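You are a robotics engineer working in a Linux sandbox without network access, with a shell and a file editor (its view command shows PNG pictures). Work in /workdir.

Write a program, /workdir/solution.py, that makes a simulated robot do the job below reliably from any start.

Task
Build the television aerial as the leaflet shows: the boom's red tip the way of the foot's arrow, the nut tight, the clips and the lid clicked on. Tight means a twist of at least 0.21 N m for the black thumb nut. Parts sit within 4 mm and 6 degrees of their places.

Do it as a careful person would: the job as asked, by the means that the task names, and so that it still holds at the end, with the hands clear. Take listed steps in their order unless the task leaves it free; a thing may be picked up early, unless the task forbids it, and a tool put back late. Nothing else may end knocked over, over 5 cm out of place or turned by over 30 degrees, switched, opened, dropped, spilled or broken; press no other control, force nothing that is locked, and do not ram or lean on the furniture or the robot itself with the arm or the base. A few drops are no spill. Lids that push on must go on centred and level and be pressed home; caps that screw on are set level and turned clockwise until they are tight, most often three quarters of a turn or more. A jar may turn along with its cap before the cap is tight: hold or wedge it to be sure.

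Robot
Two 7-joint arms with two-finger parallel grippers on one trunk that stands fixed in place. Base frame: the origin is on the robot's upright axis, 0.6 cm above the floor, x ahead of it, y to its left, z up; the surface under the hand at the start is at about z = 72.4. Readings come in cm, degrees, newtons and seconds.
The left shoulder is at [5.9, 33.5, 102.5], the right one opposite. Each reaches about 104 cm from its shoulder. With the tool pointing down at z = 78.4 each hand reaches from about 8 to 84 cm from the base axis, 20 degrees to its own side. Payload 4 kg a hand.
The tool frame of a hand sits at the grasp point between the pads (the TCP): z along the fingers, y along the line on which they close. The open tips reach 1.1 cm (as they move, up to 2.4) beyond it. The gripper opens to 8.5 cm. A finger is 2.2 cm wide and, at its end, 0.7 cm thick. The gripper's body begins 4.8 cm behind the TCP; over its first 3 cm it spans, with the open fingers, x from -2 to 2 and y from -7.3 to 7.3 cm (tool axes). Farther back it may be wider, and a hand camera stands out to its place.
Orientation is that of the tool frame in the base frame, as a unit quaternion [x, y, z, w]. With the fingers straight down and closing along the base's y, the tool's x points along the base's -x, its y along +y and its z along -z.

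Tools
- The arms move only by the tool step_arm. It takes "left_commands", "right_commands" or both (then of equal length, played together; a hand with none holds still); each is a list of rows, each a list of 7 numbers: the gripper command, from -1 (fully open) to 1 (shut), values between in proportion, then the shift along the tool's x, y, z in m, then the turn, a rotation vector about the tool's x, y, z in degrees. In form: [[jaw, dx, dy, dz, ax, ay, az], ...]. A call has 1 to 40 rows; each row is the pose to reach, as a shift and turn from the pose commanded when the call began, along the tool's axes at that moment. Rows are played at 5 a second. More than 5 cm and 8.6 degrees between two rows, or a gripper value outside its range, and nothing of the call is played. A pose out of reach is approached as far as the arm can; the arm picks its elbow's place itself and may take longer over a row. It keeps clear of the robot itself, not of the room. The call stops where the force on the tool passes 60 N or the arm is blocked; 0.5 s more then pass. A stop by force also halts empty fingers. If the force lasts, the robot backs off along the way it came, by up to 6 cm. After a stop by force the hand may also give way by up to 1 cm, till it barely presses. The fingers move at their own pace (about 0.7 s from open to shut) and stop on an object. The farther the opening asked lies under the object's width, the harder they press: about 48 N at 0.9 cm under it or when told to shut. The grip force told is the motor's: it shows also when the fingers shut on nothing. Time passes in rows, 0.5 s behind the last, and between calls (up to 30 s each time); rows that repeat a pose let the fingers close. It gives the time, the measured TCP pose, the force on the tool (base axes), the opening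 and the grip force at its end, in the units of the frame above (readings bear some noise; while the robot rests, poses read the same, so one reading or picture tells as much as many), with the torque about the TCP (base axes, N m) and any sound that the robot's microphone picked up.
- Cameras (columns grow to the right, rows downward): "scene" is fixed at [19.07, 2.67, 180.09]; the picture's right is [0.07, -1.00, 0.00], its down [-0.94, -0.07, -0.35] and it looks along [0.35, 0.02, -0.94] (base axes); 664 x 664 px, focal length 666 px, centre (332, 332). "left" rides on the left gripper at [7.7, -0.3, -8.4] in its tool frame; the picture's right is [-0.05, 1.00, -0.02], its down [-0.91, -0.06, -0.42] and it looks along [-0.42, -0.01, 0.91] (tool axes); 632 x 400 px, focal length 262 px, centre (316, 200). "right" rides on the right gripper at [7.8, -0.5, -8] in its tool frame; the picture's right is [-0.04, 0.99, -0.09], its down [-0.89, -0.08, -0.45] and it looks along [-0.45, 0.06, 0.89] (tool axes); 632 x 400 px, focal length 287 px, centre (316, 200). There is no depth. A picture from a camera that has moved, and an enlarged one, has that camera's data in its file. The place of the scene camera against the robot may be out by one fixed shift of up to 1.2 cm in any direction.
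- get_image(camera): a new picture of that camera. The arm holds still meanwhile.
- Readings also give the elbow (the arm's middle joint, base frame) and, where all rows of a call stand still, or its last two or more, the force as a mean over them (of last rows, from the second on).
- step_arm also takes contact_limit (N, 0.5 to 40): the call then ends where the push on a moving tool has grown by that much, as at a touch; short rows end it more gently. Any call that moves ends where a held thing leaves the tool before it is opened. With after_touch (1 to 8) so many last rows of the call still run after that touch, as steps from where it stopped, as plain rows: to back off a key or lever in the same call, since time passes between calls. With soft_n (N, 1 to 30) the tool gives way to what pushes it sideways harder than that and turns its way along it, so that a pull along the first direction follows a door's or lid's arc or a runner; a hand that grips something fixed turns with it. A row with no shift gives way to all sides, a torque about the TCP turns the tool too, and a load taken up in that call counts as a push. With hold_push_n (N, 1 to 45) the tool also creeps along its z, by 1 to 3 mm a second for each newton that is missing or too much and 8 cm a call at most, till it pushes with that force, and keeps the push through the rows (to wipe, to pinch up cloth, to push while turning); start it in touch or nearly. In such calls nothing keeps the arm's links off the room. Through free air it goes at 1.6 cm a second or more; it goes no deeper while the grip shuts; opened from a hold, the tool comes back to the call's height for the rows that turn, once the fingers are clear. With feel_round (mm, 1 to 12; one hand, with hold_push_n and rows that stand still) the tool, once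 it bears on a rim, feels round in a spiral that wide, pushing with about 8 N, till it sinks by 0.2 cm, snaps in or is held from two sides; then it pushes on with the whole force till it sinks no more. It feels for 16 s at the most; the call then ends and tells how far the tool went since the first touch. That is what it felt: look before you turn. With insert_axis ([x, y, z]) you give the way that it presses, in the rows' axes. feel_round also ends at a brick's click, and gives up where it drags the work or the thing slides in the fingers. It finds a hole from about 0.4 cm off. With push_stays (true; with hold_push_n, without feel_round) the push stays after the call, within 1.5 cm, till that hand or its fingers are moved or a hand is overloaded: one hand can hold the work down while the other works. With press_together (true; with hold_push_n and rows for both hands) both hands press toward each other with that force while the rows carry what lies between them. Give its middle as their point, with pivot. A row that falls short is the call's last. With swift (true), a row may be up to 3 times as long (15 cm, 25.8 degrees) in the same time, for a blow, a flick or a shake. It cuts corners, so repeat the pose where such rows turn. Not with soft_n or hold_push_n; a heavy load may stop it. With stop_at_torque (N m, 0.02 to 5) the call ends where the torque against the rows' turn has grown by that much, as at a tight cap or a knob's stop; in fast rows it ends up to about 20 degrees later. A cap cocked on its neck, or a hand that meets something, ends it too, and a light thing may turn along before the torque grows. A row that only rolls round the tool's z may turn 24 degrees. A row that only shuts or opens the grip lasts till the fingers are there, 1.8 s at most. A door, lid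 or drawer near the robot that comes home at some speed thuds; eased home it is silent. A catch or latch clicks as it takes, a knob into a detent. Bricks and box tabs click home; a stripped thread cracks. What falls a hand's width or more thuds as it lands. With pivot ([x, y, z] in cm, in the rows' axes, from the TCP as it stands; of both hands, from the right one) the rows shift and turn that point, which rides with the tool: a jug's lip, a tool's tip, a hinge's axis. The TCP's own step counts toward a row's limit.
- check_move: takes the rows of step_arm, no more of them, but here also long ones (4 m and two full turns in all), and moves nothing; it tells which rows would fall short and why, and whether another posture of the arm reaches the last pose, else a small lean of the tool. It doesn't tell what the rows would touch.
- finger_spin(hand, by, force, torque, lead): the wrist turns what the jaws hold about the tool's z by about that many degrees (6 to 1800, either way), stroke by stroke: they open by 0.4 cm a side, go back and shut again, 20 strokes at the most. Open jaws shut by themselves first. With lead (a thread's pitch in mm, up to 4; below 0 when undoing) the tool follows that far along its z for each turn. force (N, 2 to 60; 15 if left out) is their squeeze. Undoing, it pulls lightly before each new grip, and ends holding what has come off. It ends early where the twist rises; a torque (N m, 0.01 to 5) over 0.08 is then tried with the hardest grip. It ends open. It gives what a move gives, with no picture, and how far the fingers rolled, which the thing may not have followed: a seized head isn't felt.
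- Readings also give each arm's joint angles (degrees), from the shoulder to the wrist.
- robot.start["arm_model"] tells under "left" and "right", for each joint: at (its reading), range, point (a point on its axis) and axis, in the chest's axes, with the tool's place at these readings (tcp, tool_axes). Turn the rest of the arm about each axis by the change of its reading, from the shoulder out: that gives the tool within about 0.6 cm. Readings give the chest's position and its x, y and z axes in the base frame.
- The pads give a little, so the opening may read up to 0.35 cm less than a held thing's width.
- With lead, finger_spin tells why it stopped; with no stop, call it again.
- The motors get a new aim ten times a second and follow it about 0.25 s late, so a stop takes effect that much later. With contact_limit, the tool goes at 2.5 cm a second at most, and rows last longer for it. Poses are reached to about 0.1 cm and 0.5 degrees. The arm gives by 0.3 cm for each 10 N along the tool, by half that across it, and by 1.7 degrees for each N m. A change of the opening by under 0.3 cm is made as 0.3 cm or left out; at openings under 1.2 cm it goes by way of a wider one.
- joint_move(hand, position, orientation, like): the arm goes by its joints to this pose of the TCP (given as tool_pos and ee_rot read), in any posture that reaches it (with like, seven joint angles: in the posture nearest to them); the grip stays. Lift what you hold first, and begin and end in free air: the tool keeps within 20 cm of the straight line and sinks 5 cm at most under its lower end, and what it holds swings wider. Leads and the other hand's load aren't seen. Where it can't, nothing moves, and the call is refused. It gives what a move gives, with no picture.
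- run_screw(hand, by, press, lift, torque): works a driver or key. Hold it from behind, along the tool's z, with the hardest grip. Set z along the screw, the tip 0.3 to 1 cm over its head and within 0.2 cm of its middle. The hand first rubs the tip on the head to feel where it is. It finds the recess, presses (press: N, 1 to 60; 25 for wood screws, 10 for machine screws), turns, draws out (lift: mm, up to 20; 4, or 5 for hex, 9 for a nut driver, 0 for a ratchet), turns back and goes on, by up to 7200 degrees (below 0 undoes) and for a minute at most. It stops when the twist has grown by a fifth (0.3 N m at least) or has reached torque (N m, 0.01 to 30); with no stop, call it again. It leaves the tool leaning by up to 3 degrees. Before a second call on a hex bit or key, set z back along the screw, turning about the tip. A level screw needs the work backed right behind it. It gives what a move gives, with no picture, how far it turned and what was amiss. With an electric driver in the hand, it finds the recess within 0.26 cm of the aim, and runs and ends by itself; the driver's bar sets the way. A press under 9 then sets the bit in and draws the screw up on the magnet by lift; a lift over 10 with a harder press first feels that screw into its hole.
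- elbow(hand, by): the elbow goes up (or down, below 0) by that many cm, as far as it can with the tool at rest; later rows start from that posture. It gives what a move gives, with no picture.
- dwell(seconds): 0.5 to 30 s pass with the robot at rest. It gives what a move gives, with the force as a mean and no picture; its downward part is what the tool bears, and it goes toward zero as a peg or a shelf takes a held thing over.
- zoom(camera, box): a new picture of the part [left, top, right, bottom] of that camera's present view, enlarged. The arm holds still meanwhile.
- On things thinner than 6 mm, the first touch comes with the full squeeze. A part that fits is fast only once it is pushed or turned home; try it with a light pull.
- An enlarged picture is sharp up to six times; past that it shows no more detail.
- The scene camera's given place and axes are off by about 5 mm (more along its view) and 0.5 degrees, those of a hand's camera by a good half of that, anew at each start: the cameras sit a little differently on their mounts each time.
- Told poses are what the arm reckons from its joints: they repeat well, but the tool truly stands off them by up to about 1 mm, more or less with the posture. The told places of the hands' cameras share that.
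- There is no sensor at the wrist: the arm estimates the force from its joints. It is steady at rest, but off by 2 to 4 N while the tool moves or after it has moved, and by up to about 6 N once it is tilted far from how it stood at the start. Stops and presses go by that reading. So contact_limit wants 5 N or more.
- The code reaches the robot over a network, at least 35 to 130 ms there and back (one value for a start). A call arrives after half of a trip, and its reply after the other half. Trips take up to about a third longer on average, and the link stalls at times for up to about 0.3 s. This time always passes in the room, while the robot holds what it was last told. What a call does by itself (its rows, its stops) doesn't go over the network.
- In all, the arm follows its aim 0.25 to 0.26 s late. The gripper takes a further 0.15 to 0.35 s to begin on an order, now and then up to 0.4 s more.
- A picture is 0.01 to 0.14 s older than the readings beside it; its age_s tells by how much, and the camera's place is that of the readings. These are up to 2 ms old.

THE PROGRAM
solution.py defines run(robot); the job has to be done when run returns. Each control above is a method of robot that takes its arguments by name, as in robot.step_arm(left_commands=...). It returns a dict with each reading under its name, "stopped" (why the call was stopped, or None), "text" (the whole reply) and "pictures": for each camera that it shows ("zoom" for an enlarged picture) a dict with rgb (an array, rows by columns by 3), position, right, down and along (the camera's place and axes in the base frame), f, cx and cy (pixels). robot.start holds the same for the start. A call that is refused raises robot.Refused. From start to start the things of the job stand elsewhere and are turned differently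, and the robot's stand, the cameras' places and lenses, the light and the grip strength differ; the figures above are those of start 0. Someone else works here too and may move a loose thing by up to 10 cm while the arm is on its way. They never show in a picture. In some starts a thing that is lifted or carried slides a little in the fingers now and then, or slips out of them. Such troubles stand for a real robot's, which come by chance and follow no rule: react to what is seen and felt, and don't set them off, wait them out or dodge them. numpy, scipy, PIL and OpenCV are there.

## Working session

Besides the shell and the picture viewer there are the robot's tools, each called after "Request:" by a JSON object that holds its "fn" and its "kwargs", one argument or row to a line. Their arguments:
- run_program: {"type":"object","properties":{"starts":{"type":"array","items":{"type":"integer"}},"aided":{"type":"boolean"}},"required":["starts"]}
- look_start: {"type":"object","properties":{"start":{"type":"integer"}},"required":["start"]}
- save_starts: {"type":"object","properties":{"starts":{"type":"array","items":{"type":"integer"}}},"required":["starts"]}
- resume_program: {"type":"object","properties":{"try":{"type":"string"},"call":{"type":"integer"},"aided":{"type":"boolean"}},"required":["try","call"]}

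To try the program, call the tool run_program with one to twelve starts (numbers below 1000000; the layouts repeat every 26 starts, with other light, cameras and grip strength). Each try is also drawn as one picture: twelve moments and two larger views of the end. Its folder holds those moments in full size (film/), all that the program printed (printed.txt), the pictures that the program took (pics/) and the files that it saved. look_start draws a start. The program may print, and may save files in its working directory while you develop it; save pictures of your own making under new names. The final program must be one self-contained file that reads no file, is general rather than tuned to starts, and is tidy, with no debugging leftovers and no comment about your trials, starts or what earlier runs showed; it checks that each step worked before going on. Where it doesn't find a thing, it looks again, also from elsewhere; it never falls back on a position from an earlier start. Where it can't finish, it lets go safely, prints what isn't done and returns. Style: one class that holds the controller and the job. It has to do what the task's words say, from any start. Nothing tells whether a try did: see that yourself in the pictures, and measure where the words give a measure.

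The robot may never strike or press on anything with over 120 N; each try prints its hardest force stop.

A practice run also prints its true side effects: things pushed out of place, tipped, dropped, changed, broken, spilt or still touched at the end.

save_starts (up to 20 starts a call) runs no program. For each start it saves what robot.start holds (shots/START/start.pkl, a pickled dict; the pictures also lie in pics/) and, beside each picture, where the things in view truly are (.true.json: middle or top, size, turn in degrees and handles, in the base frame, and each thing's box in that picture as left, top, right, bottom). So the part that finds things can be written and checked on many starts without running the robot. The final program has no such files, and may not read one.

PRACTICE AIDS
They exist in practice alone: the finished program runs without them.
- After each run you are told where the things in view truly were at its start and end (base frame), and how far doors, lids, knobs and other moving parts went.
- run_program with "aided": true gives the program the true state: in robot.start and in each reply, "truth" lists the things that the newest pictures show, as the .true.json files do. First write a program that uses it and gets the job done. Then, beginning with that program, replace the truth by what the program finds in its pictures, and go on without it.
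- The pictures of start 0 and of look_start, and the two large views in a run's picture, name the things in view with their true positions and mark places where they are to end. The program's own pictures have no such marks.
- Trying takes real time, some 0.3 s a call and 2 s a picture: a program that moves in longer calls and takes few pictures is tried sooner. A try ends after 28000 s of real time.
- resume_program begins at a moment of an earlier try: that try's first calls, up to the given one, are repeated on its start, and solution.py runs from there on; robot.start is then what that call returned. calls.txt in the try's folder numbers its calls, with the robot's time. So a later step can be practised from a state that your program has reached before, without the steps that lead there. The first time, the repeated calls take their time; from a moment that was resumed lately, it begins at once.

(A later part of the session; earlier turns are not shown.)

```bash
cd /workdir && cat src/20_vision.py src/25_find.py
```

```text
# ---------------------------------------------------------------- fitting models to pictures

PROFILE_STEP = 0.02
TONE_STEP = np.float32(1e-4)  # pictures are kept as 16-bit logarithms, so that contrast doesn't depend on the light


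def make_view(picture, hand, camera, screens):
    """A picture with its camera's pose and the placed models that may stand in the way."""
    tone = cv2.GaussianBlur(np.log1p(picture["rgb"] / np.float32(25)), (0, 0), 0.8)
    return SimpleNamespace(tone=(tone / TONE_STEP).astype(np.uint16), camera=camera, eye=camera[:3, 3],
                           f=picture["f"], centre=np.array([picture["cx"], picture["cy"]]) - 0.5,
                           hand=hand, screens=screens, coarse=None)


def screened(view, bodies):
    return SimpleNamespace(**{**vars(view), "screens": view.screens + list(bodies)})


def project(view, points):
    local = (points - view.eye) @ view.camera[:3, :3]
    return view.centre + view.f * local[..., :2] / np.maximum(local[..., 2:], 0.1)


def in_sight(view, points):
    pixels = project(view, points)
    seen = ((pixels > 3) & (pixels < np.array(view.tone.shape[1::-1]) - 4)).all(1)
    for screen in view.screens:
        back = inv(screen.pose)
        seen[seen] = ~hidden(screen.model, carry(back, points[seen]), carry(back, view.eye), 0.0)
    return seen


def tone_at(view, points):
    return TONE_STEP * cv2.remap(view.tone, project(view, points).astype(np.float32), None, cv2.INTER_LINEAR,
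                                 borderMode=cv2.BORDER_REPLICATE)


def outline(model, pose, view):
    """The model's edge points that the view shows, with their tangents and normals."""
    eye = carry(inv(pose), view.eye)
    across = np.cross(model.tangents, unit(eye - model.points))
    normals = unit(across)
    points = model.points + normals * model.radii[:, None]
    seen = (np.linalg.norm(across, axis=1) > 0.3) & ~hidden(model, points, eye)
    points = carry(pose, points)
    seen[seen] = in_sight(view, points[seen])
    return points[seen], model.tangents[seen] @ pose[:3, :3].T, normals[seen] @ pose[:3, :3].T


def edge_profiles(view, points, tangents, normals, reach):
    """For each point, how much like a sharp edge (0 to 1) the picture is along its normal."""
    pixel = np.linalg.norm(points - view.eye, axis=1).mean() / view.f
    steps = round(reach / PROFILE_STEP)
    line = points[:, None] + normals[:, None] * (np.arange(-steps, steps + 1) * PROFILE_STEP)[:, None]
    tone = np.mean([tone_at(view, line + t * tangents[:, None]) for t in (-0.1, -0.03, 0.03, 0.1)], 0)
    width = max(pixel / PROFILE_STEP, 1.2)
    slope = np.linalg.norm(ndimage.gaussian_filter1d(tone, 0.7 * width, axis=1, order=1), axis=2) * width
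    around = ndimage.gaussian_filter1d(slope, 2.5 * width, axis=1)
    return np.maximum(slope - around, 0) / (0.5 * slope + 0.008)


def fit(pairs, pose, slack, swing, pivot=(0, 0, 0), ray=(0, 0, 0), stretch=0.0, axes=np.eye(3)):
    """Moves a model onto the edges of the pictures.

    pairs are (model, view); slack (cm) and swing (degrees, about the pivot) tell for each of the axes
    how far the pose may be off, ray is a further doubt along one line and stretch the doubt in size.
    Gives the pose, the change of size and a score: the share of the edges that were found.
    """
    chance = np.random.default_rng(0)
    doubt = np.diag(np.r_[np.ones(3) * slack, np.radians(np.ones(3) * swing), stretch + 1e-5] ** 2)
    for block in (doubt[:3, :3], doubt[3:6, 3:6]):
        block[:] = axes @ block @ axes.T
    doubt[:3, :3] += np.outer(ray, ray)
    stiffness, moved = inv(doubt), np.zeros(7)
    for reach, blurs in ((1.2, (0.14, 0.1, 0.07)), (0.6, (0.07, 0.05)), (0.4, ()), (0.4, ())):
        centre, sized = carry(pose, pivot), pose @ np.diag([*np.ones(3) + moved[6], 1])
        profiles, effects = [], []
        for model, view in pairs:
            points, tangents, normals = outline(model, sized, view)
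            if len(points) > 5:
                profiles.append(edge_profiles(view, points, tangents, normals, reach))
                effects.append(np.c_[normals, np.cross(points - centre, normals),
                                     ((points - pose[:3, 3]) * normals).sum(1)])
        if not profiles:
            return SimpleNamespace(pose=pose, growth=1.0, score=0.0, count=0)
        profiles, effects = np.vstack(profiles), np.vstack(effects)
        offsets = np.linspace(-reach, reach, profiles.shape[1])
        step, spread = np.zeros(7), doubt * (1.0 if reach > 1 else 0.15)
        for blur in blurs:
            soft = ndimage.gaussian_filter1d(ndimage.maximum_filter1d(
                profiles, 1 + 2 * round(blur / PROFILE_STEP / 2), axis=1), blur / PROFILE_STEP / 2, axis=1)
            soft[:, [0, -1]] = 0
            for _ in range(2):
                tries = np.vstack([step, chance.multivariate_normal(step, spread, 500)])
                cells = np.clip((tries @ effects.T + reach) / PROFILE_STEP + 0.5, 0, len(offsets) - 1)
                merit = soft[np.arange(len(soft)), cells.astype(int)].mean(1)
                merit -= 0.002 * ((tries + moved) @ stiffness * (tries + moved)).sum(1)
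                best = tries[np.argsort(-merit)[:30]]
                step = best[0]
                spread = 0.6 * (best - step).T @ (best - step) / len(best) + 0.03 * spread
        for window in (0.06, 0.05, 0.04, 0.04, 0.04, 0.04):
            miss = offsets - (effects @ step)[:, None]
            pull = profiles ** 2 * np.exp(-0.5 * (miss / window) ** 2)
            weights = pull.max(1) / 0.08 ** 2
            wanted = (pull * miss).sum(1) / (pull.sum(1) + 1e-9)
            step = step + np.linalg.solve(effects.T * weights @ effects + stiffness,
                                          effects.T @ (weights * wanted) - stiffness @ (moved + step))
        moved += step
        pose = shift(*(centre + step[:3])) @ turn(*np.degrees(step[3:6])) @ shift(*-centre) @ pose
    score = np.minimum(np.sqrt(pull.max(1)) / 0.6, 1).sum() / (len(pull) + 15)
    return SimpleNamespace(pose=pose, growth=1 + moved[6], score=score, count=len(pull))


# ---------------------------------------------------------------- finding things in wide pictures

RED, ORANGE, YELLOW, BLUE = (1, -1.8, 0.8), (1, -1, 0), (0.3, 0.7, -1), (-0.3, -0.7, 1)
GREEN, LIGHT, DARK, GREY = (-0.5, 1, -0.5), (0.4, 0.3, 0.3), (-0.4, -0.3, -0.3), None
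HUE = np.float32([[1, -1, 0], [0, 1, -1], [0.12, 0.12, 0.12]]).T
BOARD_THICKNESS, MAT_THICKNESS, MAT_DEPTH = 0.8, 0.5, 24.0
UPRIGHT = turn()

# The turns (about x, y) with which a part can come to rest other than upright.
TUMBLES = {"foot": [], "boom": [(90, 0), (180, 0), (-90, 0)], "nut": [(0, 90), (0, 180)],
           "dipole": [(0, 55), (0, 90), (0, 180)], "lid": [(0, 90), (90, 0), (0, 180)],
           "balun": [(0, 124), (130, 0), (0, 180)], **dict.fromkeys(ROD_LENGTH, [(0, 90), (0, 180)])}

# The patch that gives a part away: its colour, its least width, its reach, and its place on the part.
PATCHES = {"foot": (RED, 1.0, 2.2, (5.2, 0, 1.2)), "boom": (RED, 0.6, 1.8, (20.0, 0, 1.1)),
           "yellow": (YELLOW, 1.0, 2.6, (0, 0, 1.9)), "orange": (ORANGE, 1.0, 2.6, (0, 0, 1.9)),
           "blue": (BLUE, 1.0, 2.6, (0, 0, 1.9)), "dipole": (LIGHT, 2.0, 4.0, (0, 0, 2.5)),
           "lid": (GREY, 2.0, 4.0, (0, 0, 0.75)), "reflector": (GREY, 0.9, 2.4, (0, 0, 1.9)),
           "nut": (GREY, 1.4, 2.2, (0, 0, 1.1)), "balun": (GREEN, 0.3, 4.0, (0, 0, 0.2))}


def on_level(view, pixels, z):
    """Where the rays of the pixels meet the height z."""
    rays = np.c_[(pixels - view.centre) / view.f, np.ones(len(pixels))] @ view.camera[:3, :3].T
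    return view.eye + rays * (z - view.eye[2]) / np.minimum(rays[:, 2:], -0.05)


def disc(width):
    return cv2.getStructuringElement(cv2.MORPH_ELLIPSE, (int(width) | 1,) * 2)


def find_board(views, level):
    """The green board: the pose of its top's middle (y along its length), its half sizes, its hue in each camera."""
    step, greens = 0.25, {}
    grid = np.stack(np.meshgrid(np.arange(30, 100, step), np.arange(-70, 75, step), level), -1)[:, :, 0]
    votes, strips = np.zeros(grid.shape[:2]), grid.reshape(20, -1, 3)
    for hand in {view.hand for view in views}:
        own = [view for view in views if view.hand == hand]
        seen = np.reshape([in_sight(view, strip) for view in own for strip in strips], (-1, *votes.shape))
        hues = np.array([cv2.medianBlur(tone_at(view, grid), 3) @ HUE[:, :2] for view in own])
        greenness = np.minimum(-hues[seen][:, 0], hues[seen][:, 1])
        greens[hand] = np.median(hues[seen][greenness > np.percentile(greenness, 70)], 0)
        votes += (np.where(np.linalg.norm(hues - greens[hand], axis=3) < 0.1, 1.1, -1) * seen).sum(0)
    green = cv2.morphologyEx((votes > 0).astype(np.uint8), cv2.MORPH_OPEN, disc(5))
    labels, _ = ndimage.label(cv2.morphologyEx(green, cv2.MORPH_CLOSE, disc(15)))
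    points = grid[labels == 1 + np.bincount(labels.ravel(), minlength=2)[1:].argmax()]
    spans = {yaw: np.percentile(carry(turn(z=-yaw), points), (0.2, 99.8), axis=0) for yaw in np.arange(-30, 30, 0.25)}
    yaw = min(spans, key=lambda yaw: np.ptp(spans[yaw], axis=0)[:2].prod())
    return SimpleNamespace(pose=turn(z=yaw) @ shift(*spans[yaw].mean(0)), hues=greens,
                           half=np.ptp(spans[yaw], axis=0)[:2] / 2 + 0.1)


def find_border(views, board, side, beyond, colour):
    """At which of the distances beyond one end of the board the table's look changes most toward the colour."""
    grid = np.stack(np.meshgrid(np.arange(-30, -2, 0.5), side * (board.half[1] + beyond), -1.0), -1)[:, :, 0]
    points = carry(board.pose, grid)
    change = sum(ndimage.gaussian_filter1d(tone_at(view, points) @ np.float32(colour), 3, axis=0, order=1)
                 * in_sight(view, points.reshape(-1, 3)).reshape(grid.shape[:2]) for view in views)
    return side * (board.half[1] + np.median(beyond[change.argmax(0)]))


def find_room(views, board):
    """What the hands keep out of: the wall on the right, the leaflet behind, the valves past the mat's left end."""
    wall = find_border(views, board, -1, np.arange(9, 25, 0.2), DARK)
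    mat = find_border(views, board, 1, np.arange(0.5, 9, 0.1), ORANGE)
    leaflet, leaflet_size, _ = box((0, 10), 29, (0, 29))
    solids = [box(100, (wall - 20, wall), (-5, 100)),
              (shift(board.half[0] + 2, 0, -1.3) @ turn(y=17) @ leaflet, leaflet_size, False),
              box(10.2, (mat, 90), (-5, 0.5)), box((-10.2, -6), (mat + 0.3, 90), (-5, 7.3)),
              box((-6, 0), (mat + 1.3, 90), (-5, 7.3)), box((0, 5), (mat + 1.3, 90), (-5, 10.6)),
              box((5, 10.2), (mat + 0.3, 90), (-5, 10.6)), box((-11, 50), (mat + 12, 90), (-5, 13))]
    return body(make_model(solids, pitch=2.0), board.pose)


def ground_level(board, point):
    """The board's top over the board, the mat's elsewhere."""
    inside = (np.abs(carry(inv(board.pose), point)[:2]) < board.half).all()
    return board.pose[2, 3] - (0.0 if inside else BOARD_THICKNESS)


def in_work_area(board, point):
    x, y, _ = carry(inv(board.pose), point)
    return -MAT_DEPTH - board.half[0] < x < board.half[0] + 8 and -14 - board.half[1] < y < board.half[1] + 6


def coarse(view, level):
    """The view at a millimetre a pixel, with a map of its edges for each of twelve directions."""
    if view.coarse is None:
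        factor = min(1.0, (view.eye[2] - level) / view.f / 0.1)
        tone = cv2.resize(view.tone, None, fx=factor, fy=factor, interpolation=cv2.INTER_AREA)
        down, right = np.gradient(TONE_STEP * tone, axis=(0, 1))
        slopes = [np.linalg.norm(np.float32(np.cos(a)) * down - np.float32(np.sin(a)) * right, axis=2)
                  for a in np.arange(12) * np.pi / 12]
        edges = [np.maximum(slopes[k] - 1.5 * slopes[k - 6] - 0.003, 0) for k in range(12)]
        edges = [cv2.dilate(np.rint(255 * edge / (edge + 0.025)).astype(np.uint8), disc(3)) for edge in edges]
        edges = [cv2.GaussianBlur(edge, (0, 0), 1.0) for edge in edges]
        view.coarse = SimpleNamespace(**{**vars(view), "tone": tone, "edges": np.array(edges), "f": view.f * factor,
                                         "centre": (view.centre + 0.5) * factor - 0.5})
    return view.coarse


def patches(view, kind, level):
    """Spots that have the colour and size of the part's patch, as (strength, pixel)."""
    colour, least, reach, _ = PATCHES[kind]
    per_cm = view.f / (view.eye[2] - level) / 2
    tone = cv2.medianBlur((view.tone // 100).astype(np.uint8), int(3.6 * least * per_cm) | 1)
    tone = tone[::2, ::2] * TONE_STEP * 100
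    around = np.array([tone - np.roll(tone, np.rint(reach * per_cm * np.r_[np.cos(a), np.sin(a)]).astype(int), (0, 1))
                       for a in np.arange(16) * np.pi / 8])
    contrast = np.linalg.norm(around @ HUE, axis=3) if colour is GREY else around @ np.float32(colour)
    relief = np.sort(contrast, axis=0)[2:6].mean(0)
    if colour is GREY:
        relief *= np.clip(1.5 - np.linalg.norm(tone @ HUE[:, :2], axis=2) / 0.2, 0, 1) * (around.mean((0, 3)) < 0.3)
    relief = cv2.GaussianBlur(np.maximum(relief, 0), (0, 0), reach * per_cm / 4)
    peaks = np.argwhere((relief == ndimage.maximum_filter(relief, int(2 * per_cm))) & (relief > 0.015))
    return [(relief[row, column], 2 * np.array([[column, row]])) for row, column in peaks]


def edge_match(view, model, pose, moves):
    """How well the model's outline lies on a coarse view's edges after each of the small moves."""
    points, tangents, _ = outline(model, pose, view)
    way = np.rint(heading((project(view, points + 0.1 * tangents) - project(view, points)).T) / 15).astype(int) % 12
    at = project(view, points @ moves[:, :3, :3].swapaxes(1, 2) + moves[:, None, :3, 3])
    at = np.clip(np.rint(at).astype(int), 0, np.array(view.tone.shape[1::-1]) - 1)
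    return view.edges[way, at[..., 1], at[..., 0]].sum(1) / 255 / (len(way) + 0.1 * len(model.points))


def guesses(view, kind, scale, pixel, board, tumbled, height):
    """The likeliest poses of a part whose patch is at the pixel, as (match, pose)."""
    model, anchor = part_model(kind, scale), np.multiply(PATCHES[kind][3], scale)
    level = ground_level(board, on_level(view, pixel, board.pose[2, 3] + 1 + height)[0]) + height
    step = min(10.0, np.degrees(0.35 / np.linalg.norm(model.points - anchor, axis=1).max()))
    nudges = np.array([shift(x, y) for x, y in itertools.product(np.linspace(-1, 1, 11), repeat=2)])
    found = []
    for rest, period in resting_ways(kind, tumbled):
        spot = on_level(view, pixel, level + carry(rest, anchor)[2] - carry(rest, model.points)[:, 2].min())[0]
        poses = [shift(*spot) @ turn(z=yaw) @ rest @ shift(*-anchor) for yaw in np.arange(0, period, step)]
        matches = np.array([edge_match(view, model, pose, nudges) for pose in poses])
        best = matches.max(1)
        found += [(best[peak], nudges[matches[peak].argmax()] @ poses[peak])
                  for peak in np.flatnonzero(best == ndimage.maximum_filter1d(best, int(60 / step), mode="wrap"))]
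    return sorted(found, key=lambda guess: -guess[0])


def resting_ways(kind, tumbled):
    """The ways in which a part may lie, each with the turn after which it looks the same again."""
    period = {"foot": 360, "boom": 360, "nut": 1}.get(kind, 180)
    turns = [(0, 0)] + TUMBLES[kind] * (tumbled or kind in ROD_LENGTH)
    return [(turn(x, y), period if (x + y) % 180 == 0 else 360) for x, y in turns]


def propped(views, model, pose, anchor, eye):
    """Of the poses that look alike from the eye, but lie higher or slant, the one that suits the coarse views best."""
    centre, reach = carry(pose, anchor), np.linalg.norm(model.points - anchor, axis=1).max()
    ray = unit(eye - centre)
    hinge = unit(np.cross(pose[:3, (model.high - model.low).argmax()], ray))
    ways = np.array(list(itertools.product(range(-2, 12), range(-round(reach), round(reach) + 1)))) * 0.4
    moves = np.array([shift(*centre + rise * ray) @ turn(*hinge * np.degrees(slant / reach)) @ shift(*-centre)
                      for rise, slant in ways])
    match = sum(edge_match(view, model, pose, moves) for view in views)
    return moves[(match - 0.02 * np.abs(ways).sum(1)).argmax()] @ pose


def has_colour(views, kind, point, board):
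    """Whether the point has the colour of this kind of rod's clip; the board shows each camera's colour cast."""
    hues = [tone_at(view, point[None, None])[0, 0] @ HUE[:, :2] - board.hues[view.hand]
            for view in views if in_sight(view, point[None])[0]]
    if kind not in ROD_LENGTH or not hues:
        return kind not in ROD_LENGTH
    red, yellow = np.median(hues, 0)
    if red + yellow > 0.45:
        return kind == ("orange" if red - 0.1 * yellow > 0.48 else "yellow")
    return kind == ("blue" if red + yellow < -0.22 else "reflector")


def leads(views, kind, scale, board, known=(), near=None, tumbled=False, height=0.0, places=()):
    """Rough sightings of a part as (guesses, view): the clear ones first, then the best of the rest."""
    level, spots = board.pose[2, 3] + height, []
    for view in views:
        small = coarse(view, level)
        for strength, pixel in [(1.0, project(small, place[None])) for place in places] or patches(small, kind, level):
            ray = np.vstack([on_level(small, pixel, level + z) for z in np.arange(-1, 8.5, 0.25)])
            spot = ray[8]
            if in_work_area(board, spot) and in_sight(view, spot[None])[0] and depth_in(known, ray) < 0.4:
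                away = 0 if near is None else np.linalg.norm(spot - near)
                spots.append((strength / (1 + away / 10), spot, small, pixel))
    tried, faint = [], []
    for _, spot, small, pixel in sorted(spots, key=lambda spot: -spot[0]):
        if len(tried) < 40 + 2 * len(places) and sum(np.linalg.norm(spot - other) < 2 for other in tried) < 3:
            tried.append(spot)
            likely = guesses(small, kind, scale, pixel, board, tumbled, height)
            if likely[0][0] > 0.6:
                yield likely, small
            else:
                faint.append((likely, small))
    yield from sorted(faint, key=lambda lead: -lead[0][0][0])[:5]


def tilt_doubt(kind, angle):
    """The foot and the boom lie flat; the small parts may be propped up on something."""
    return (0.3, 0.3, 2) if kind in ("foot", "boom") else (angle, angle, 2)


def close_fit(views, kind, scale, pose):
    """The fit to close views. A poor one is sought further off, and lid and nut may lie the other way up."""
    anchor, pairs = np.multiply(PATCHES[kind][3], scale), [(part_model(kind, scale), view) for view in views]
    fits = [fit(pairs, pose, 0.25, tilt_doubt(kind, 3), pairs[0][0].middle)]
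    rolls = [180] if kind in ("lid", "nut") else []
    if fits[0].score < 0.65:
        rolls += [0, 90, -90] if kind in ROD_LENGTH else [0]
    for roll in rolls:
        rolled = fits[0].pose @ shift(*anchor) @ turn(y=roll) @ shift(*-anchor)
        fits.append(fit(pairs, rolled, 0.7, tilt_doubt(kind, 10), pairs[0][0].middle))
        fits[-1].score -= 0.05
    return max(fits, key=lambda found: (found.score - 0.5) * found.count)


def measure_foot(views, level):
    """Finds the foot when neither the kit's size nor the board's height is known: its pose and scale, or None."""
    everywhere = SimpleNamespace(pose=shift(z=level), half=np.array([200.0, 200.0]))
    best, best_score = None, 0.6
    for likely, small in leads(views, "foot", 1.0, everywhere):
        own = [view for view in views if view.hand == small.hand]
        first = fit([(part_model("foot", 1.0), view) for view in own if view.eye is small.eye], likely[0][1], 0.4,
                    (0.1, 0.1, 2), ray=2.5 * unit(likely[0][1][:3, 3] - small.eye)).pose
        for scale in (0.92, 0.96, 1.0, 1.04, 1.08):
            found = fit([(part_model("foot", scale), view) for view in own],
                        placed(first, small.eye + scale * (first[:3, 3] - small.eye)), 0.15, (0.1, 0.1, 1),
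                        ray=0.8 * unit(first[:3, 3] - small.eye), stretch=0.02)
            if found.score > best_score:
                best, best_score = SimpleNamespace(pose=found.pose, scale=scale * found.growth), found.score
        if best_score > 0.75:
            break
    return best


def search(views, kind, scale, board, known=(), mirages=(), near=None, tumbled=False, height=0.0, places=()):
    """The best fit of a part to the views that is neither a known part nor a mirage, or None.

    near is where it was last, height how far above the table it may lie, and places are where to try if its
    colour doesn't give it away. A part that has tumbled may lie on any face, and also on the foot or the boom.
    """
    model, anchor = part_model(kind, scale), np.multiply(PATCHES[kind][3], scale)
    best, best_merit, taken = None, 1.08, [*known, *mirages]
    others = [part for part in known if not (tumbled and part.kind in ("foot", "boom"))]
    for likely, small in leads(views, kind, scale, board, others, near, tumbled, height, places):
        own = [view for view in views if view.hand == small.hand]
        for match, pose in likely[:4]:
            if match < 0.8 * likely[0][0]:
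                break
            if tumbled:
                pose = propped([view.coarse for view in own], model, pose, anchor, small.eye)
            found = fit([(model, view) for view in own], pose, 0.25, tilt_doubt(kind, 6), anchor,
                        0.8 * unit(carry(pose, anchor) - small.eye))
            spot = carry(found.pose, anchor)
            if (match + found.score > best_merit and has_colour(own, kind, spot, board)
                    and depth_in(taken, spot) < 0.1 and clearance([body(model, found.pose)], taken) > -0.45):
                best, best_merit = found, match + found.score
        if best_merit > 1.3:
            break
    return best
```

```bash
cd /workdir && cat src/30_plan.py; cat exp/dev.py exp/drop.py ed.py lg.sh
```

```text
# ---------------------------------------------------------------- reach, paths and grips

SIDE_OF = {"left": 1, "right": -1}
OTHER = {"left": "right", "right": "left"}
WIDE_OPEN = 8.5
STAND_OFF = 6.5  # how far short of a grip the hand stops to look
FIRM = 1.0  # a narrower grip pinches a wire, round which the part can roll


def arm_of(start, hand):
    """An arm's joint axes as they stand at the start, its shoulder and the lengths of its links."""
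    told, chest = start["arm_model"][hand], shift(*start["chest position"])
    chest[:3, :3] = np.transpose(start["chest axes"])
    tool = shift(*told["tcp"])
    tool[:3, :3] = Rotation.from_matrix(np.transpose(told["tool_axes"])).as_matrix()
    points, tool = carry(chest, told["point"]), chest @ tool
    upper, fore, wrist = np.linalg.norm(np.diff([*points[1::2], tool[:3, 3]], axis=0), axis=1)
    return SimpleNamespace(points=points, axes=unit(told["axis"] @ chest[:3, :3].T), angles=np.array(told["at"]),
                           limits=np.transpose(told["range"]) + [[4], [-4]], tool=tool, shoulder=points[1],
                           upper=upper, fore=fore, wrist=wrist, side=SIDE_OF[hand])


def stance(arm, angles):
    """Where the arm's joints and its tool are at these joint angles."""
    moved, points, axes = np.eye(4), [], []
    for point, axis, angle in zip(arm.points, arm.axes, angles - arm.angles):
        moved = moved @ shift(*point) @ turn(*axis * angle) @ shift(*-point)
        points.append(carry(moved, point))
        axes.append(moved[:3, :3] @ axis)
    return SimpleNamespace(points=np.array(points), axes=np.array(axes), tool=moved @ arm.tool)


def joint_angles(arm, tool, like):
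    """The joint angles near the given ones that put the tool at the pose; the upper arm's roll is kept."""
    angles, free = np.array(like, float), [0, 1, 3, 4, 5, 6]
    for _ in range(40):
        now = stance(arm, angles)
        miss = np.r_[(tool - now.tool)[:3, 3], 0.5 * turn_of(tool @ inv(now.tool))]
        if np.linalg.norm(miss) < 0.01:
            break
        effects = np.c_[np.radians(np.cross(now.axes, now.tool[:3, 3] - now.points)), 0.5 * now.axes][free]
        step = np.linalg.solve(effects @ effects.T + 1e-4 * np.eye(6), effects @ miss)
        angles[free] += step / max(1.0, np.abs(step).max() / 15)
    return np.clip(angles, *arm.limits)


def elbow_up(arm, tool):
    """The joint angles that put the tool at the pose with the elbow up."""
    stand = posture(arm, tool)
    return joint_angles(arm, tool, [stand.inboard, 35, 0, 90, arm.side * stand.roll, stand.bend, -arm.side * stand.twist])


def posture(arm, tools):
    """How the arm stands, elbow up, at each of the tool poses: the forearm's roll, the wrist's bend and its twist."""
    x, z = tools[..., :3, 0], tools[..., :3, 2]
    out = tools[..., :3, 3] - arm.wrist * z - arm.shoulder
    reach = np.linalg.norm(out, axis=-1, keepdims=True)
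    along = np.minimum((reach ** 2 + arm.upper ** 2 - arm.fore ** 2) / (2 * reach), arm.upper)
    elbow = unit(out) * along + unit(UP - out * out[..., 2:] / reach ** 2) * np.sqrt(arm.upper ** 2 - along ** 2)
    fore, hinge = unit(out - elbow), unit(np.cross(UP, out))
    return SimpleNamespace(out=out, reach=reach[..., 0], inboard=-arm.side * heading(out.T),
                           roll=heading([(np.cross(hinge, fore) * z).sum(-1), (hinge * z).sum(-1)]),
                           bend=np.degrees(np.arccos(np.clip((fore * z).sum(-1), -1, 1))),
                           twist=heading([(fore * x).sum(-1), (np.cross(x, fore) * z).sum(-1)]))


def effort(arm, tools, most_lean=42.0):
    """What each of the tool poses costs the arm; infinite where it, or its stand-off, is out of reach."""
    stand = posture(arm, tools)
    lean = np.degrees(np.arccos(np.clip(-tools[..., 2, 2], -1, 1)))
    reaches = np.array([stand.reach, np.linalg.norm(stand.out - STAND_OFF * tools[..., :3, 2], axis=-1)])
    cost = ((lean / 25) ** 2 + (stand.twist / 140) ** 4 + (stand.inboard / 60) ** 2
            + np.maximum(stand.reach - 62, 0) / 10 + np.maximum(22 - stand.bend, 0) / 15)
    possible = ((lean < most_lean) & (np.abs(stand.twist) < 160) & (np.abs(stand.roll) < 125) & (stand.bend > 12)
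                & (stand.bend < 108) & (reaches.min(0) > 27) & (reaches.max(0) < arm.upper + arm.fore - 1.5)
                & (stand.inboard < 72))
    return np.where(possible, cost, np.inf)


def feasible(costs):
    """The indices of the finite costs, the least first."""
    return np.argsort(costs)[:np.isfinite(costs).sum()]


def raised(arm, angles, height):
    """The joint angles with the tool taken up to that height, and drawn in where the arm is too short for it."""
    tool = stance(arm, angles).tool
    if tool[2, 3] > height - 0.2:
        return angles
    tool[2, 3] = height
    stand = posture(arm, tool)
    excess = max(stand.reach - (arm.upper + arm.fore - 0.6), 0)
    return joint_angles(arm, shift(*-excess * unit(stand.out)) @ tool, angles)


def joint_path(arm, *stops):
    """The tool's poses while all joints turn evenly from each set of angles to the next."""
    for start, end in zip(stops, stops[1:]):
        count = max(apart(stance(arm, start).tool, stance(arm, end).tool) / 1.5, np.abs(end - start).max() / 5)
        yield from (stance(arm, angles).tool for angles in np.linspace(start, end, 2 + int(count))[1:])


def sweep(arm, start, goal):
    """Poses along the straight line, the wrist turning the way round that its range allows."""
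    (yaw, lean), (last_yaw, last_lean) = yaw_and_lean(start), yaw_and_lean(goal)
    twist = posture(arm, goal).twist - posture(arm, start).twist
    swing = twist + wrap(last_yaw - yaw - twist)
    count = 2 + int(max(apart(start, goal) / 2, abs(swing) / 6, np.linalg.norm(last_lean - lean) / 6))
    return [tool_pose(start[:3, 3] + u * (goal - start)[:3, 3], yaw + u * swing, lean + u * (last_lean - lean))
            for u in np.linspace(0, 1, count)]


def paced(path, stride):
    """One pose a row along the path, easing in and out."""
    path = np.array(path)
    turns = Rotation.from_matrix(path[:, :3, :3])
    rows = np.maximum(np.linalg.norm(np.diff(path[:, :3, 3], axis=0), axis=1) / stride,
                      np.degrees((turns[1:] * turns[:-1].inv()).magnitude()) / 8.0)
    marks = np.r_[0, np.cumsum(rows + 1e-6)]
    speeds = np.r_[0.4, np.ones(int(marks[-1] + 0.2)), 0.6, 0.3] if marks[-1] > 1 else np.ones(1)
    at = np.minimum(np.cumsum(speeds) / speeds.sum(), 1) * marks[-1]
    poses = np.tile(np.eye(4), (len(at), 1, 1))
    poses[:, :3, :3] = Slerp(marks, turns)(at).as_matrix()
    poses[:, :3, 3] = np.transpose([np.interp(at, marks, path[:, axis, 3]) for axis in range(3)])
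    return poses


@lru_cache(maxsize=None)
def grips(kind, scale):
    """The ways to hold a part: tool poses in its frame, each with the width between the pads and a cost."""
    found = []

    def add(point, facing, width, depths, cost=0.0, pitches=range(-180, 180, 10), flips=(0, 180)):
        for pitch, flip, (rank, depth) in itertools.product(pitches, flips, enumerate(depths)):
            pose = (shift(*np.multiply(point, scale)) @ facing @ turn(x=180) @ turn(y=pitch) @ turn(z=flip)
                    @ shift(z=depth * scale - tip_reach(width * scale)))
            found.append((pose, width * scale, cost + 0.35 * rank ** 2))

    crosswise, steep = turn(z=90), range(-40, 41, 10)
    if kind in ROD_LENGTH:
        add((0, 0, 2.35), crosswise, 1.58, (0.6, 0.3, 0.1), 0.0, range(-60, 61, 10))
        add((0, 0, 0.7), UPRIGHT, 2.36, (0.55, 0.3), 1.5, range(70, 291, 10))
        add((0, 0, 1.2), crosswise, 1.58, (0.6, 0.3), 1.5, range(130, 231, 10))
        outs = [out for out in (2.7, 3.5, 4.4, 5.3, 6.2, 8.5, 11.0) if out < ROD_LENGTH[kind] / 2 - 0.7]
        for out, side, roll, slant in itertools.product(outs, SIDES, range(0, 360, 9), range(-48, 49, 12)):
            by_corner = (0.52 - 1.1 * abs(np.sin(np.radians(slant)))) / np.cos(np.radians(slant))
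            add((0, side * out, 2.35), turn(y=roll) @ crosswise, 0.76, (0.8, 0.5, min(by_corner, 0.35)), 0.3 * out,
                [slant])
    elif kind == "dipole":
        add((0, 0, 2.5), crosswise, 4.0, (0.8, 0.4))
        for y in (-5.5, -3.8, 3.8, 5.5):
            add((0, y, 2.5), crosswise, 3.0, (0.9,), 0.6 * abs(y))
            for side, roll in itertools.product(SIDES, range(45, 136, 9)):
                add((1.2 * side, y, 2.5), turn(y=side * roll) @ crosswise, 0.64, (0.7,), 0.8 * abs(y), steep)
    elif kind == "foot":
        add((0, 0, 5.3), UPRIGHT, 2.42, (2.6, 1.8, 1.0), 0.0, steep)
    elif kind == "boom":
        for x, flip, roll in itertools.product((-5.5, -3.4, 0, 3.4, 5.5, 6.6), (0, 180), range(0, 360, 90)):
            hole_unseen = x > 0 if flip == 0 else x < 0
            if roll % 180 == 0 or all(abs(x - rib) > 2 for rib in itertools.chain(*RIBS.values())):
                add((x, 0, 0.75), turn(x=roll), 1.49, (0.4, 0.1), 0.4 * abs(x) + 2.0 * hole_unseen, steep, [flip])
    elif kind == "nut":
        for yaw in range(0, 180, 15):
            add((0, 0, 1.2), turn(z=yaw), 2.8, (0.65, 0.4, 0.1))
    elif kind == "lid":
        add((0, 0, 0.67), crosswise, 4.56, (0.27, 0.02))
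        add((0, 0, 0.67), UPRIGHT, 5.16, (0.27, 0.02), 0.3)
    else:
        add((0, 0, 1.1), UPRIGHT, 1.4, (0.4, 0.25))
        add((0, 0, 1.1), crosswise, 1.3, (0.4, 0.25), 1.0)
        for facing, width in ((UPRIGHT, 3.76), (crosswise, 3.16)):
            add((0, 0, 0.08), facing, width, (0.5, 0.3), 0.0, range(90, 271, 10))
    poses, widths, costs = (np.array(column) for column in zip(*found))
    return SimpleNamespace(poses=poses, widths=widths, costs=costs)


def meetings(giving, taking, side, points):
    """Poses for a part at which two hands with these grips face each other, the giver on the given side."""
    y = side * unit(taking[:3, 2] - giving[:3, 2])
    x = unit(np.cross(giving[:3, 2] + taking[:3, 2] + 0.001 * giving[:3, 0], y))
    frame = shift(*taking[:3, 3])
    frame[:3, :3] = np.c_[x, y, np.cross(x, y)]
    turns = [turn(z=yaw) @ turn(y=roll) @ inv(frame) for yaw in (0, -25, 25) for roll in range(0, 360, 30)]
    return np.concatenate([shift(*point) @ turns for point in points])


def alike(kind):
    """The turns after which a part fits its seat just the same."""
    return [turn(z=yaw) for yaw in range(0, 360, {"foot": 360, "boom": 360, "nut": 30}.get(kind, 180))]


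def misfit(kind, pose, seat):
    """How far a part is from its seat: the shift in the seat's axes, and the angle."""
    off = inv(seat) @ pose
    angle = tilt(off) if kind == "nut" else min(np.linalg.norm(turn_of(off @ same)) for same in alike(kind))
    return off[:3, 3], angle




# ======================================================================== DEV ONLY
import pickle, time, traceback, os, sys
np.set_printoptions(precision=2, suppress=True, linewidth=170)
KIND = {'aerial foot': 'foot', 'aerial boom': 'boom', 'green balun board': 'balun', 'black thumb nut': 'nut',
        'long reflector rod': 'reflector', 'folded dipole loop': 'dipole', 'grey dipole lid': 'lid',
        'blue director rod': 'blue', 'yellow director rod': 'yellow', 'orange director rod': 'orange'}
RESUME = None
STOP_AFTER = 99
_print = print
_log = []
_me = []
def log(*a):
    if not _log: _log.append(open('log.txt', 'w'))
    b = _me[0]
    _print('%4d %6.1f' % (b.n, b.last['time']), ' ' * b.depth + ' '.join(str(x) for x in a), file=_log[0], flush=True)
def print(*a):
    log('PRINT', *a); _print('[%d]' % _me[0].n, *[str(x).replace('setback: ', '').replace('the ', '').replace(' out of fingers', '') for x in a], end='; ')
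def brief(x):
    if isinstance(x, np.ndarray) and x.shape == (4, 4):
        if x[2, 2] < -0.2:
            y, l = yaw_and_lean(x); return 'T(%.2f %.2f %.2f y%.0f l%.0f,%.0f)' % (*x[:3, 3], y, *l)
        return 'P(%.2f %.2f %.2f y%.1f t%.1f)' % (*x[:3, 3], wrap(heading(x[:3, 1]) - 90), tilt(x))
    if isinstance(x, Step): return '%s@%g' % (x.kind, x.seat[0])
    if isinstance(x, SimpleNamespace): return (getattr(x, 'kind', '') + brief(x.pose)) if hasattr(x, 'pose') else 'view'
    if isinstance(x, (list, tuple)): return '[' + ' '.join(brief(y) for y in x[:4]) + ('..' if len(x) > 4 else '') + ']'
    if isinstance(x, (float, np.floating)): return '%.2f' % x
    if callable(x): return 'f'
    return str(x)
_fit = fit
_fits = []
def fit(pairs, pose, *a, **k):
    r = _fit(pairs, pose, *a, **k); _fits.append((pairs, pose, a, k, r)); del _fits[:-6]; return r
def slim(v):
    d = {k: x for k, x in vars(v).items() if k not in ('tone', 'coarse')}; return d
class Spy:
    def __init__(s, robot): s.r = robot; s.start = robot.start; s.Refused = robot.Refused
    def __getattr__(s, name):
        def f(**k):
            try: r = getattr(s.r, name)(**k)
            except s.Refused as e: log('REFUSED', name, e); raise
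            _me[0].note(name, k, r); return r
        return f
class Dev(AerialBuilder):
    def __init__(s, robot):
        s.n = 0; s.depth = 0; s.nv = 0; s.truth = robot.start.get('truth'); _me.append(s); s.t0 = time.time()
        super().__init__(Spy(robot))
    def call(s, name, **k):
        s.n += 1
        return super().call(name, **k)
    def note(s, name, k, r):
        s.last.update(r)
        if r.get('truth'): s.truth = r['truth']
        if name not in ('get_image', 'zoom'):
            for h in SIDE_OF:
                if k.get('hand') == h or h + '_commands' in k or name == 'dwell' and h == getattr(s, 'lasthand', None):
                    s.lasthand = h; l = s.last
                    extra = [x for x in r['text'].split('\n') if not x.startswith(('left', 'right', 'chest', 'time', 'stopped', 'stops so'))]
                    log('.', name[:5], h[0], len(k.get(h + '_commands', [])), {a: b for a, b in k.items() if 'comm' not in a and a != 'hand' and name != 'joint_move'} or '',
                        brief(s.pose(h)), 'F', l[h + '_contact_force'], 'Tz', l[h + '_torque'][2], 'w', l[h + '_width'], 'g', l[h + '_grasp_force'],
                        'J', [round(j) for j in l[h + '_joint angles']], 'tw%.0f' % posture(s.arms[h], s.pose(h)).twist,
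                        'E', [round(j) for j in l[h + '_elbow']], 'STOP ' + r['stopped'].replace('stopped in ', '').replace('the force on the tool changed by as much as was asked', 'touch').split('; the commanded')[0] if r['stopped'] else '', extra or '')
        return r
    def view(s, hand, picture):
        v = super().view(hand, picture); s.nv += 1; v.id = s.n; v.tool = s.pose(hand); v.truth = s.truth; v.width = s.width(hand)
        os.makedirs('v', exist_ok=True)
        pickle.dump({**slim(v), 'png': cv2.imencode('.png', np.rint(picture['rgb']).astype('u1'))[1]}, open('v/%d.pkl' % s.n, 'wb'))
        return v
    def err(s, thing):
        if not s.truth: return ''
        m = thing.model; c = carry(thing.pose, (m.points.min(0) + m.points.max(0)) / 2)
        T = [t for t in s.truth if KIND.get(t['name']) == thing.kind]
        if not T: return 'no truth'
        t = min(T, key=lambda t: np.linalg.norm(t['centre'] - c))
        return 'ERR %s yaw %.1f/%s tilt %.1f/%s z %s' % (c - t['centre'], wrap(heading(thing.pose[:3, 1]) - 90), t['yaw'], tilt(thing.pose), t['tilt'], t['foot_top_z'])
    def keep(s, tag, k=1):
        os.makedirs('f', exist_ok=True)
        F = [([(m, v.id, v.screens) for m, v in p], pose, a, kw, r) for p, pose, a, kw, r in _fits[-k:]]
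        pickle.dump(F, open('f/%d_%s.pkl' % (s.n, tag), 'wb'))
        return ' '.join('sc %.2f n%d mv %s %.1f' % (r.score, r.count, r.pose[:3, 3] - pose[:3, 3], np.linalg.norm(turn_of(inv(pose) @ r.pose))) for _, pose, _, _, r in F)
    def refit(s, thing, views, *a, **k):
        r = super().refit(thing, views, *a, **k); log('refit', brief(thing), r, s.keep(thing.kind), s.err(thing)); return r
    def inspect(s, hand, part):
        global close_fit
        inner = close_fit
        def logged(*a):
            _fits.clear(); r = inner(*a); t = SimpleNamespace(kind=part.kind, model=part.model, pose=r.pose)
            log('refit', brief(t), 'sc %.2f' % r.score, s.err(t), s.keep('close', len(_fits))); return r
        close_fit = logged
        try: return super().inspect(hand, part)
        finally: close_fit = inner
    def refit_held(s, hand, *a):
        t = s.held[hand]
        try: return super().refit_held(hand, *a)
        finally: log('refit_held', brief(t), s.keep('held', 2), s.err(t))
    def refit_aerial(s, *a, **k):
        try: return super().refit_aerial(*a, **k)
        finally: log('refit_aerial', s.keep('aerial'), [s.err(t) for t in s.built()][:2][-1:])
    def find(s, part, views, **k):
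        t = time.process_time(); r = super().find(part, views, **k)
        log('find', part.kind, [v.id for v in views], k.get('height'), *([brief(part), s.err(part)] if r else ['NONE']), 'cpu %.0f' % (time.process_time() - t)); return r
    def checkpoint(s, tag):
        os.makedirs('c', exist_ok=True); s.lastread = {k: v for k, v in s.last.items() if k != 'pictures'}
        pickle.dump({k: v for k, v in vars(s).items() if k not in ('robot', 'last', 'depth', 't0')}, open('c/%d.pkl' % s.n, 'wb')); log('CHECKPOINT', tag)
    def persist(s, action, *a):
        s.stage = getattr(s, 'stage', -1) + 1
        if s.stage < s.skip: return True
        if s.stage > STOP_AFTER: raise SystemExit
        s.checkpoint(s.stage); return super().persist(action, *a)
    skip = 0
def traced(name):
    inner = getattr(Dev, name)
    def f(s, *a, **k):
        log('>', name, *map(brief, a)); s.depth += 1; t = time.process_time()
        try: r = inner(s, *a, **k)
        except Exception as e:
            if not hasattr(e, 'seen'):
                e.seen = 1; log('RAISE', e); s.checkpoint('err')
                if not isinstance(e, RuntimeError): log(traceback.format_exc()); _print('BUG', repr(e))
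            raise
        finally: s.depth -= 1
        if r is not None and name not in ('survey',): log('<', name, brief(r), 'cpu %.1f' % (time.process_time() - t))
        return r
    setattr(Dev, name, f)
for _n in vars(AerialBuilder):
    if _n not in ('__init__ call pose width push play follow jaws floor hand_body obstacles load lifted view zoom sharp_view add of_kind missing '
                  'refit refit_held refit_aerial room_for building_room seat_effort seat_for meetings seat_of persist close_views forget '
                  'past_others joints over_boom back_off lift park built part known lose swing route find move_aerial meeting_for sits top_of feel aim').split() and callable(getattr(AerialBuilder, _n)) and not _n.startswith('__'):
        traced(_n)
def run(robot):
    b = Dev(robot)
    if RESUME:
        vars(b).update(pickle.load(open(RESUME, 'rb'))); b.skip = b.stage; b.stage = -1
        b.truth = robot.start.get('truth')
    try: b.build()
    except SystemExit: pass
    except Exception: log(traceback.format_exc()); _print(traceback.format_exc()[-250:])
    b.checkpoint('end')
    _print('end: stage', getattr(b, 'stage', -1), 'calls', b.n, 't', b.last['time'], 'cpu %.0f' % time.process_time(), 'MB', __import__('resource').getrusage(0).ru_maxrss // 1024)


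# practice only: let go of carried parts on purpose, to exercise the recovery
DROP_KINDS = None
DROP_RATE = 1.0
_swing = Dev.swing
def _dropping(s, hand, angles):
    if not hasattr(s, 'rng'): s.rng = np.random.default_rng(int(abs(s.arms['left'].tool[0, 3]) * 1e4) + DROP_SEED)
    p = s.held.get(hand)
    if p is not None and not getattr(p, 'dropped', 0) and (DROP_KINDS is None or p.kind in DROP_KINDS):
        a, b = s.pose(hand), stance(s.arms[hand], angles).tool
        if s.rng.random() < DROP_RATE * (apart(a, b) / 130 + 0.02):
            p.dropped = 1; u = s.rng.random() * 0.9
            _swing(s, hand, s.joints(hand) + u * (angles - s.joints(hand)))
            v = (inv(s.pose(hand)) @ b)[:3, 3]; v = unit(v) * min(np.linalg.norm(v) / 5, 2.0)
            w = s.rng.normal(size=3); w = unit(w) * s.rng.choice([0, 4, 7]) * (p.kind in ('nut', 'lid', 'balun'))
            log('DROP', brief(p)); s.opening[hand] = s.width(hand) + 0.8
            s.play(hand, np.outer(np.arange(1, 5), np.r_[v, w])); s.jaws(hand, 0.0)
    return _swing(s, hand, angles)
Dev.swing = _dropping
DROP_SEED = 1
"""tiny edit helper: rep(file, old, new)"""
import glob
def rep(old,new,f=None):
    fs=[f] if f else [g for g in sorted(glob.glob('/workdir/src/*.py')) if old in open(g).read()]
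    assert len(fs)==1,(fs,old[:80])
    s=open(fs[0]).read(); assert s.count(old)==1,(s.count(old),old[:80]); open(fs[0],'w').write(s.replace(old,new))
def setdef(new,after=None):
    """replace the def (function or method) of the same name, or insert after the def named `after`"""
    import re
    new=new.strip('\n')+'\n'
    m=re.search(r'^( *)def (\w+)\(',new,re.M); ind,name=m.groups()
    pat=re.compile(r'^(?:'+ind+r'@.*\n)*'+ind+r'def '+(after or name)+r'\(.*\n(?:(?:'+ind+r' .*)?\n)*?(?=\n*(?:'+(' {0,%d}'%len(ind))+r'\S|\Z))',re.M)
    for g in sorted(glob.glob('/workdir/src/*.py')):
        s=open(g).read(); k=pat.search(s)
        if k:
            s=s[:k.end()]+('\n' if ind else '\n\n')+new+s[k.end():] if after else s[:k.start()]+new+s[k.end():]
            open(g,'w').write(s); return
    raise KeyError(after or name)
def deldef(name,ind='    '):
    import re
    pat=re.compile(r'^(?:'+ind+r'@.*\n)*'+ind+r'def '+name+r'\(.*\n(?:(?:'+ind+r' .*)?\n)*',re.M)
    for g in sorted(glob.glob('/workdir/src/*.py')):
        s=open(g).read(); k=pat.search(s)
        if k: open(g,'w').write(s[:k.start()]+s[k.end():]); return
    raise KeyError(name)
#!/bin/bash
# lg.sh RUN_S from to [width] : log lines in a call range, compact (J=1 keeps the joints)
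r=${1/_start/_}; r=${r/_/_start}
awk -v a=$2 -v b=$3 '$1>=a && $1<=b' /workdir/runs/$r/log.txt | grep -v "plan_\|> aim\|< aim\|> feel\|> travel\|CHECKP\|look_at\|uncover\|overlook\|[<>] take \|pick_up\|> bring\|> lower_into\|PRINT\|> free_hands\|> let_go" | sed -E 's/ +/ /g; s/, /,/g; s/step_ //; s/ cpu 0\.[0-9]//; s/\x27//g; s/^ ?([0-9]+) [0-9.]+/\1/; s/ Tz [-0-9.]+//; s/contact_limit: //; s/ \((left|right) hand\)//' | ( [ -n "$J" ] && cat || sed -E 's/ J \[.*E \[[^]]*\]//' ) | cut -c1-${4:-190}
```

```bash
cd /workdir && cp -r src tmp/src_v5; ls runs | tail -45 | tr '\n' ' '; ls exp; cat exp/rl.py | head -50; df -h /workdir | tail -1
```

```text
021_start53 021_start55 021_start57 021_start58 021_start59 021_start60 021_start61 021_start62 022_start13 022_start14 022_start15 022_start16 022_start17 022_start18 022_start19 022_start20 022_start21 023_start22 023_start23 023_start24 023_start25 023_start39 023_start40 023_start41 023_start42 023_start43 024_start44 024_start45 024_start46 024_start47 024_start49 024_start51 024_start65 024_start67 024_start68 025_start65 026_start47 026_start65 026_start69 026_start70 026_start71 026_start72 026_start73 026_start74 026_start76 D.pkl
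base.py
cal.pkl
ck.py
data.py
dev.py
drop.py
dry.py
dry2.py
edge.py
fuzz.py
insp.py
kin.py
lib.py
mkst.py
old_parts.py
q.py
q2.py
refine.py
rl.py
stock.py
t1.py
t10.py
t11.py
t12.py
t13.py
t14.py
t15.py
t16.py
t17.py
t2.py
t3.py
t4.py
t5.py
t6.py
t7.py
t8.py
t9.py
v1.py
v2.py
v3.py
why.py
why2.py
x_joint.py
"""helpers to look at what a dev run kept"""
from lib import *
import os
def lv(run,i):
    d=pickle.load(open(f'/workdir/runs/{run}/v/{i}.pkl','rb')); rgb=cv2.imdecode(d.pop('png'),1)
    v=make_view(dict(rgb=rgb,f=d['f'],cx=d['centre'][0]+.5,cy=d['centre'][1]+.5),d['hand'],d['camera'],d['screens'])
    for k in ('id','tool','truth','width'): setattr(v,k,d[k])
    v.rgb=rgb; return v
def lf(run,name):
    out=[]
    for p,pose,a,kw,r in pickle.load(open(f'/workdir/runs/{run}/f/{name}.pkl','rb')):
        pairs=[]
        for m,i,sc in p: v=lv(run,i); v.screens=sc; pairs.append((m,v))
        out.append(SimpleNamespace(pairs=pairs,pose=pose,a=a,kw=kw,r=r))
    return out
def lc(run,n): return SimpleNamespace(**pickle.load(open(f'/workdir/runs/{run}/c/{n}.pkl','rb')))
def vids(run): return sorted(int(f[:-4]) for f in os.listdir(f'/workdir/runs/{run}/v'))
if __name__=='__main__':
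    ims=[]
    for arg in sys.argv[1:]:
        run,name=arg.split(':'); run=run.replace('_','_start')
        if name.isdigit(): ims.append(cv2.resize(lv(run,name).rgb,(632,400),interpolation=cv2.INTER_AREA)); continue
        f=lf(run,name)[-1]
        for m,v in f.pairs: ims.append(cv2.resize(draw(v,[(m,f.r.pose)]),(632,400),interpolation=cv2.INTER_AREA))
    save(ims,2)
/dev/vda        252G   12G   70G  14% /
```

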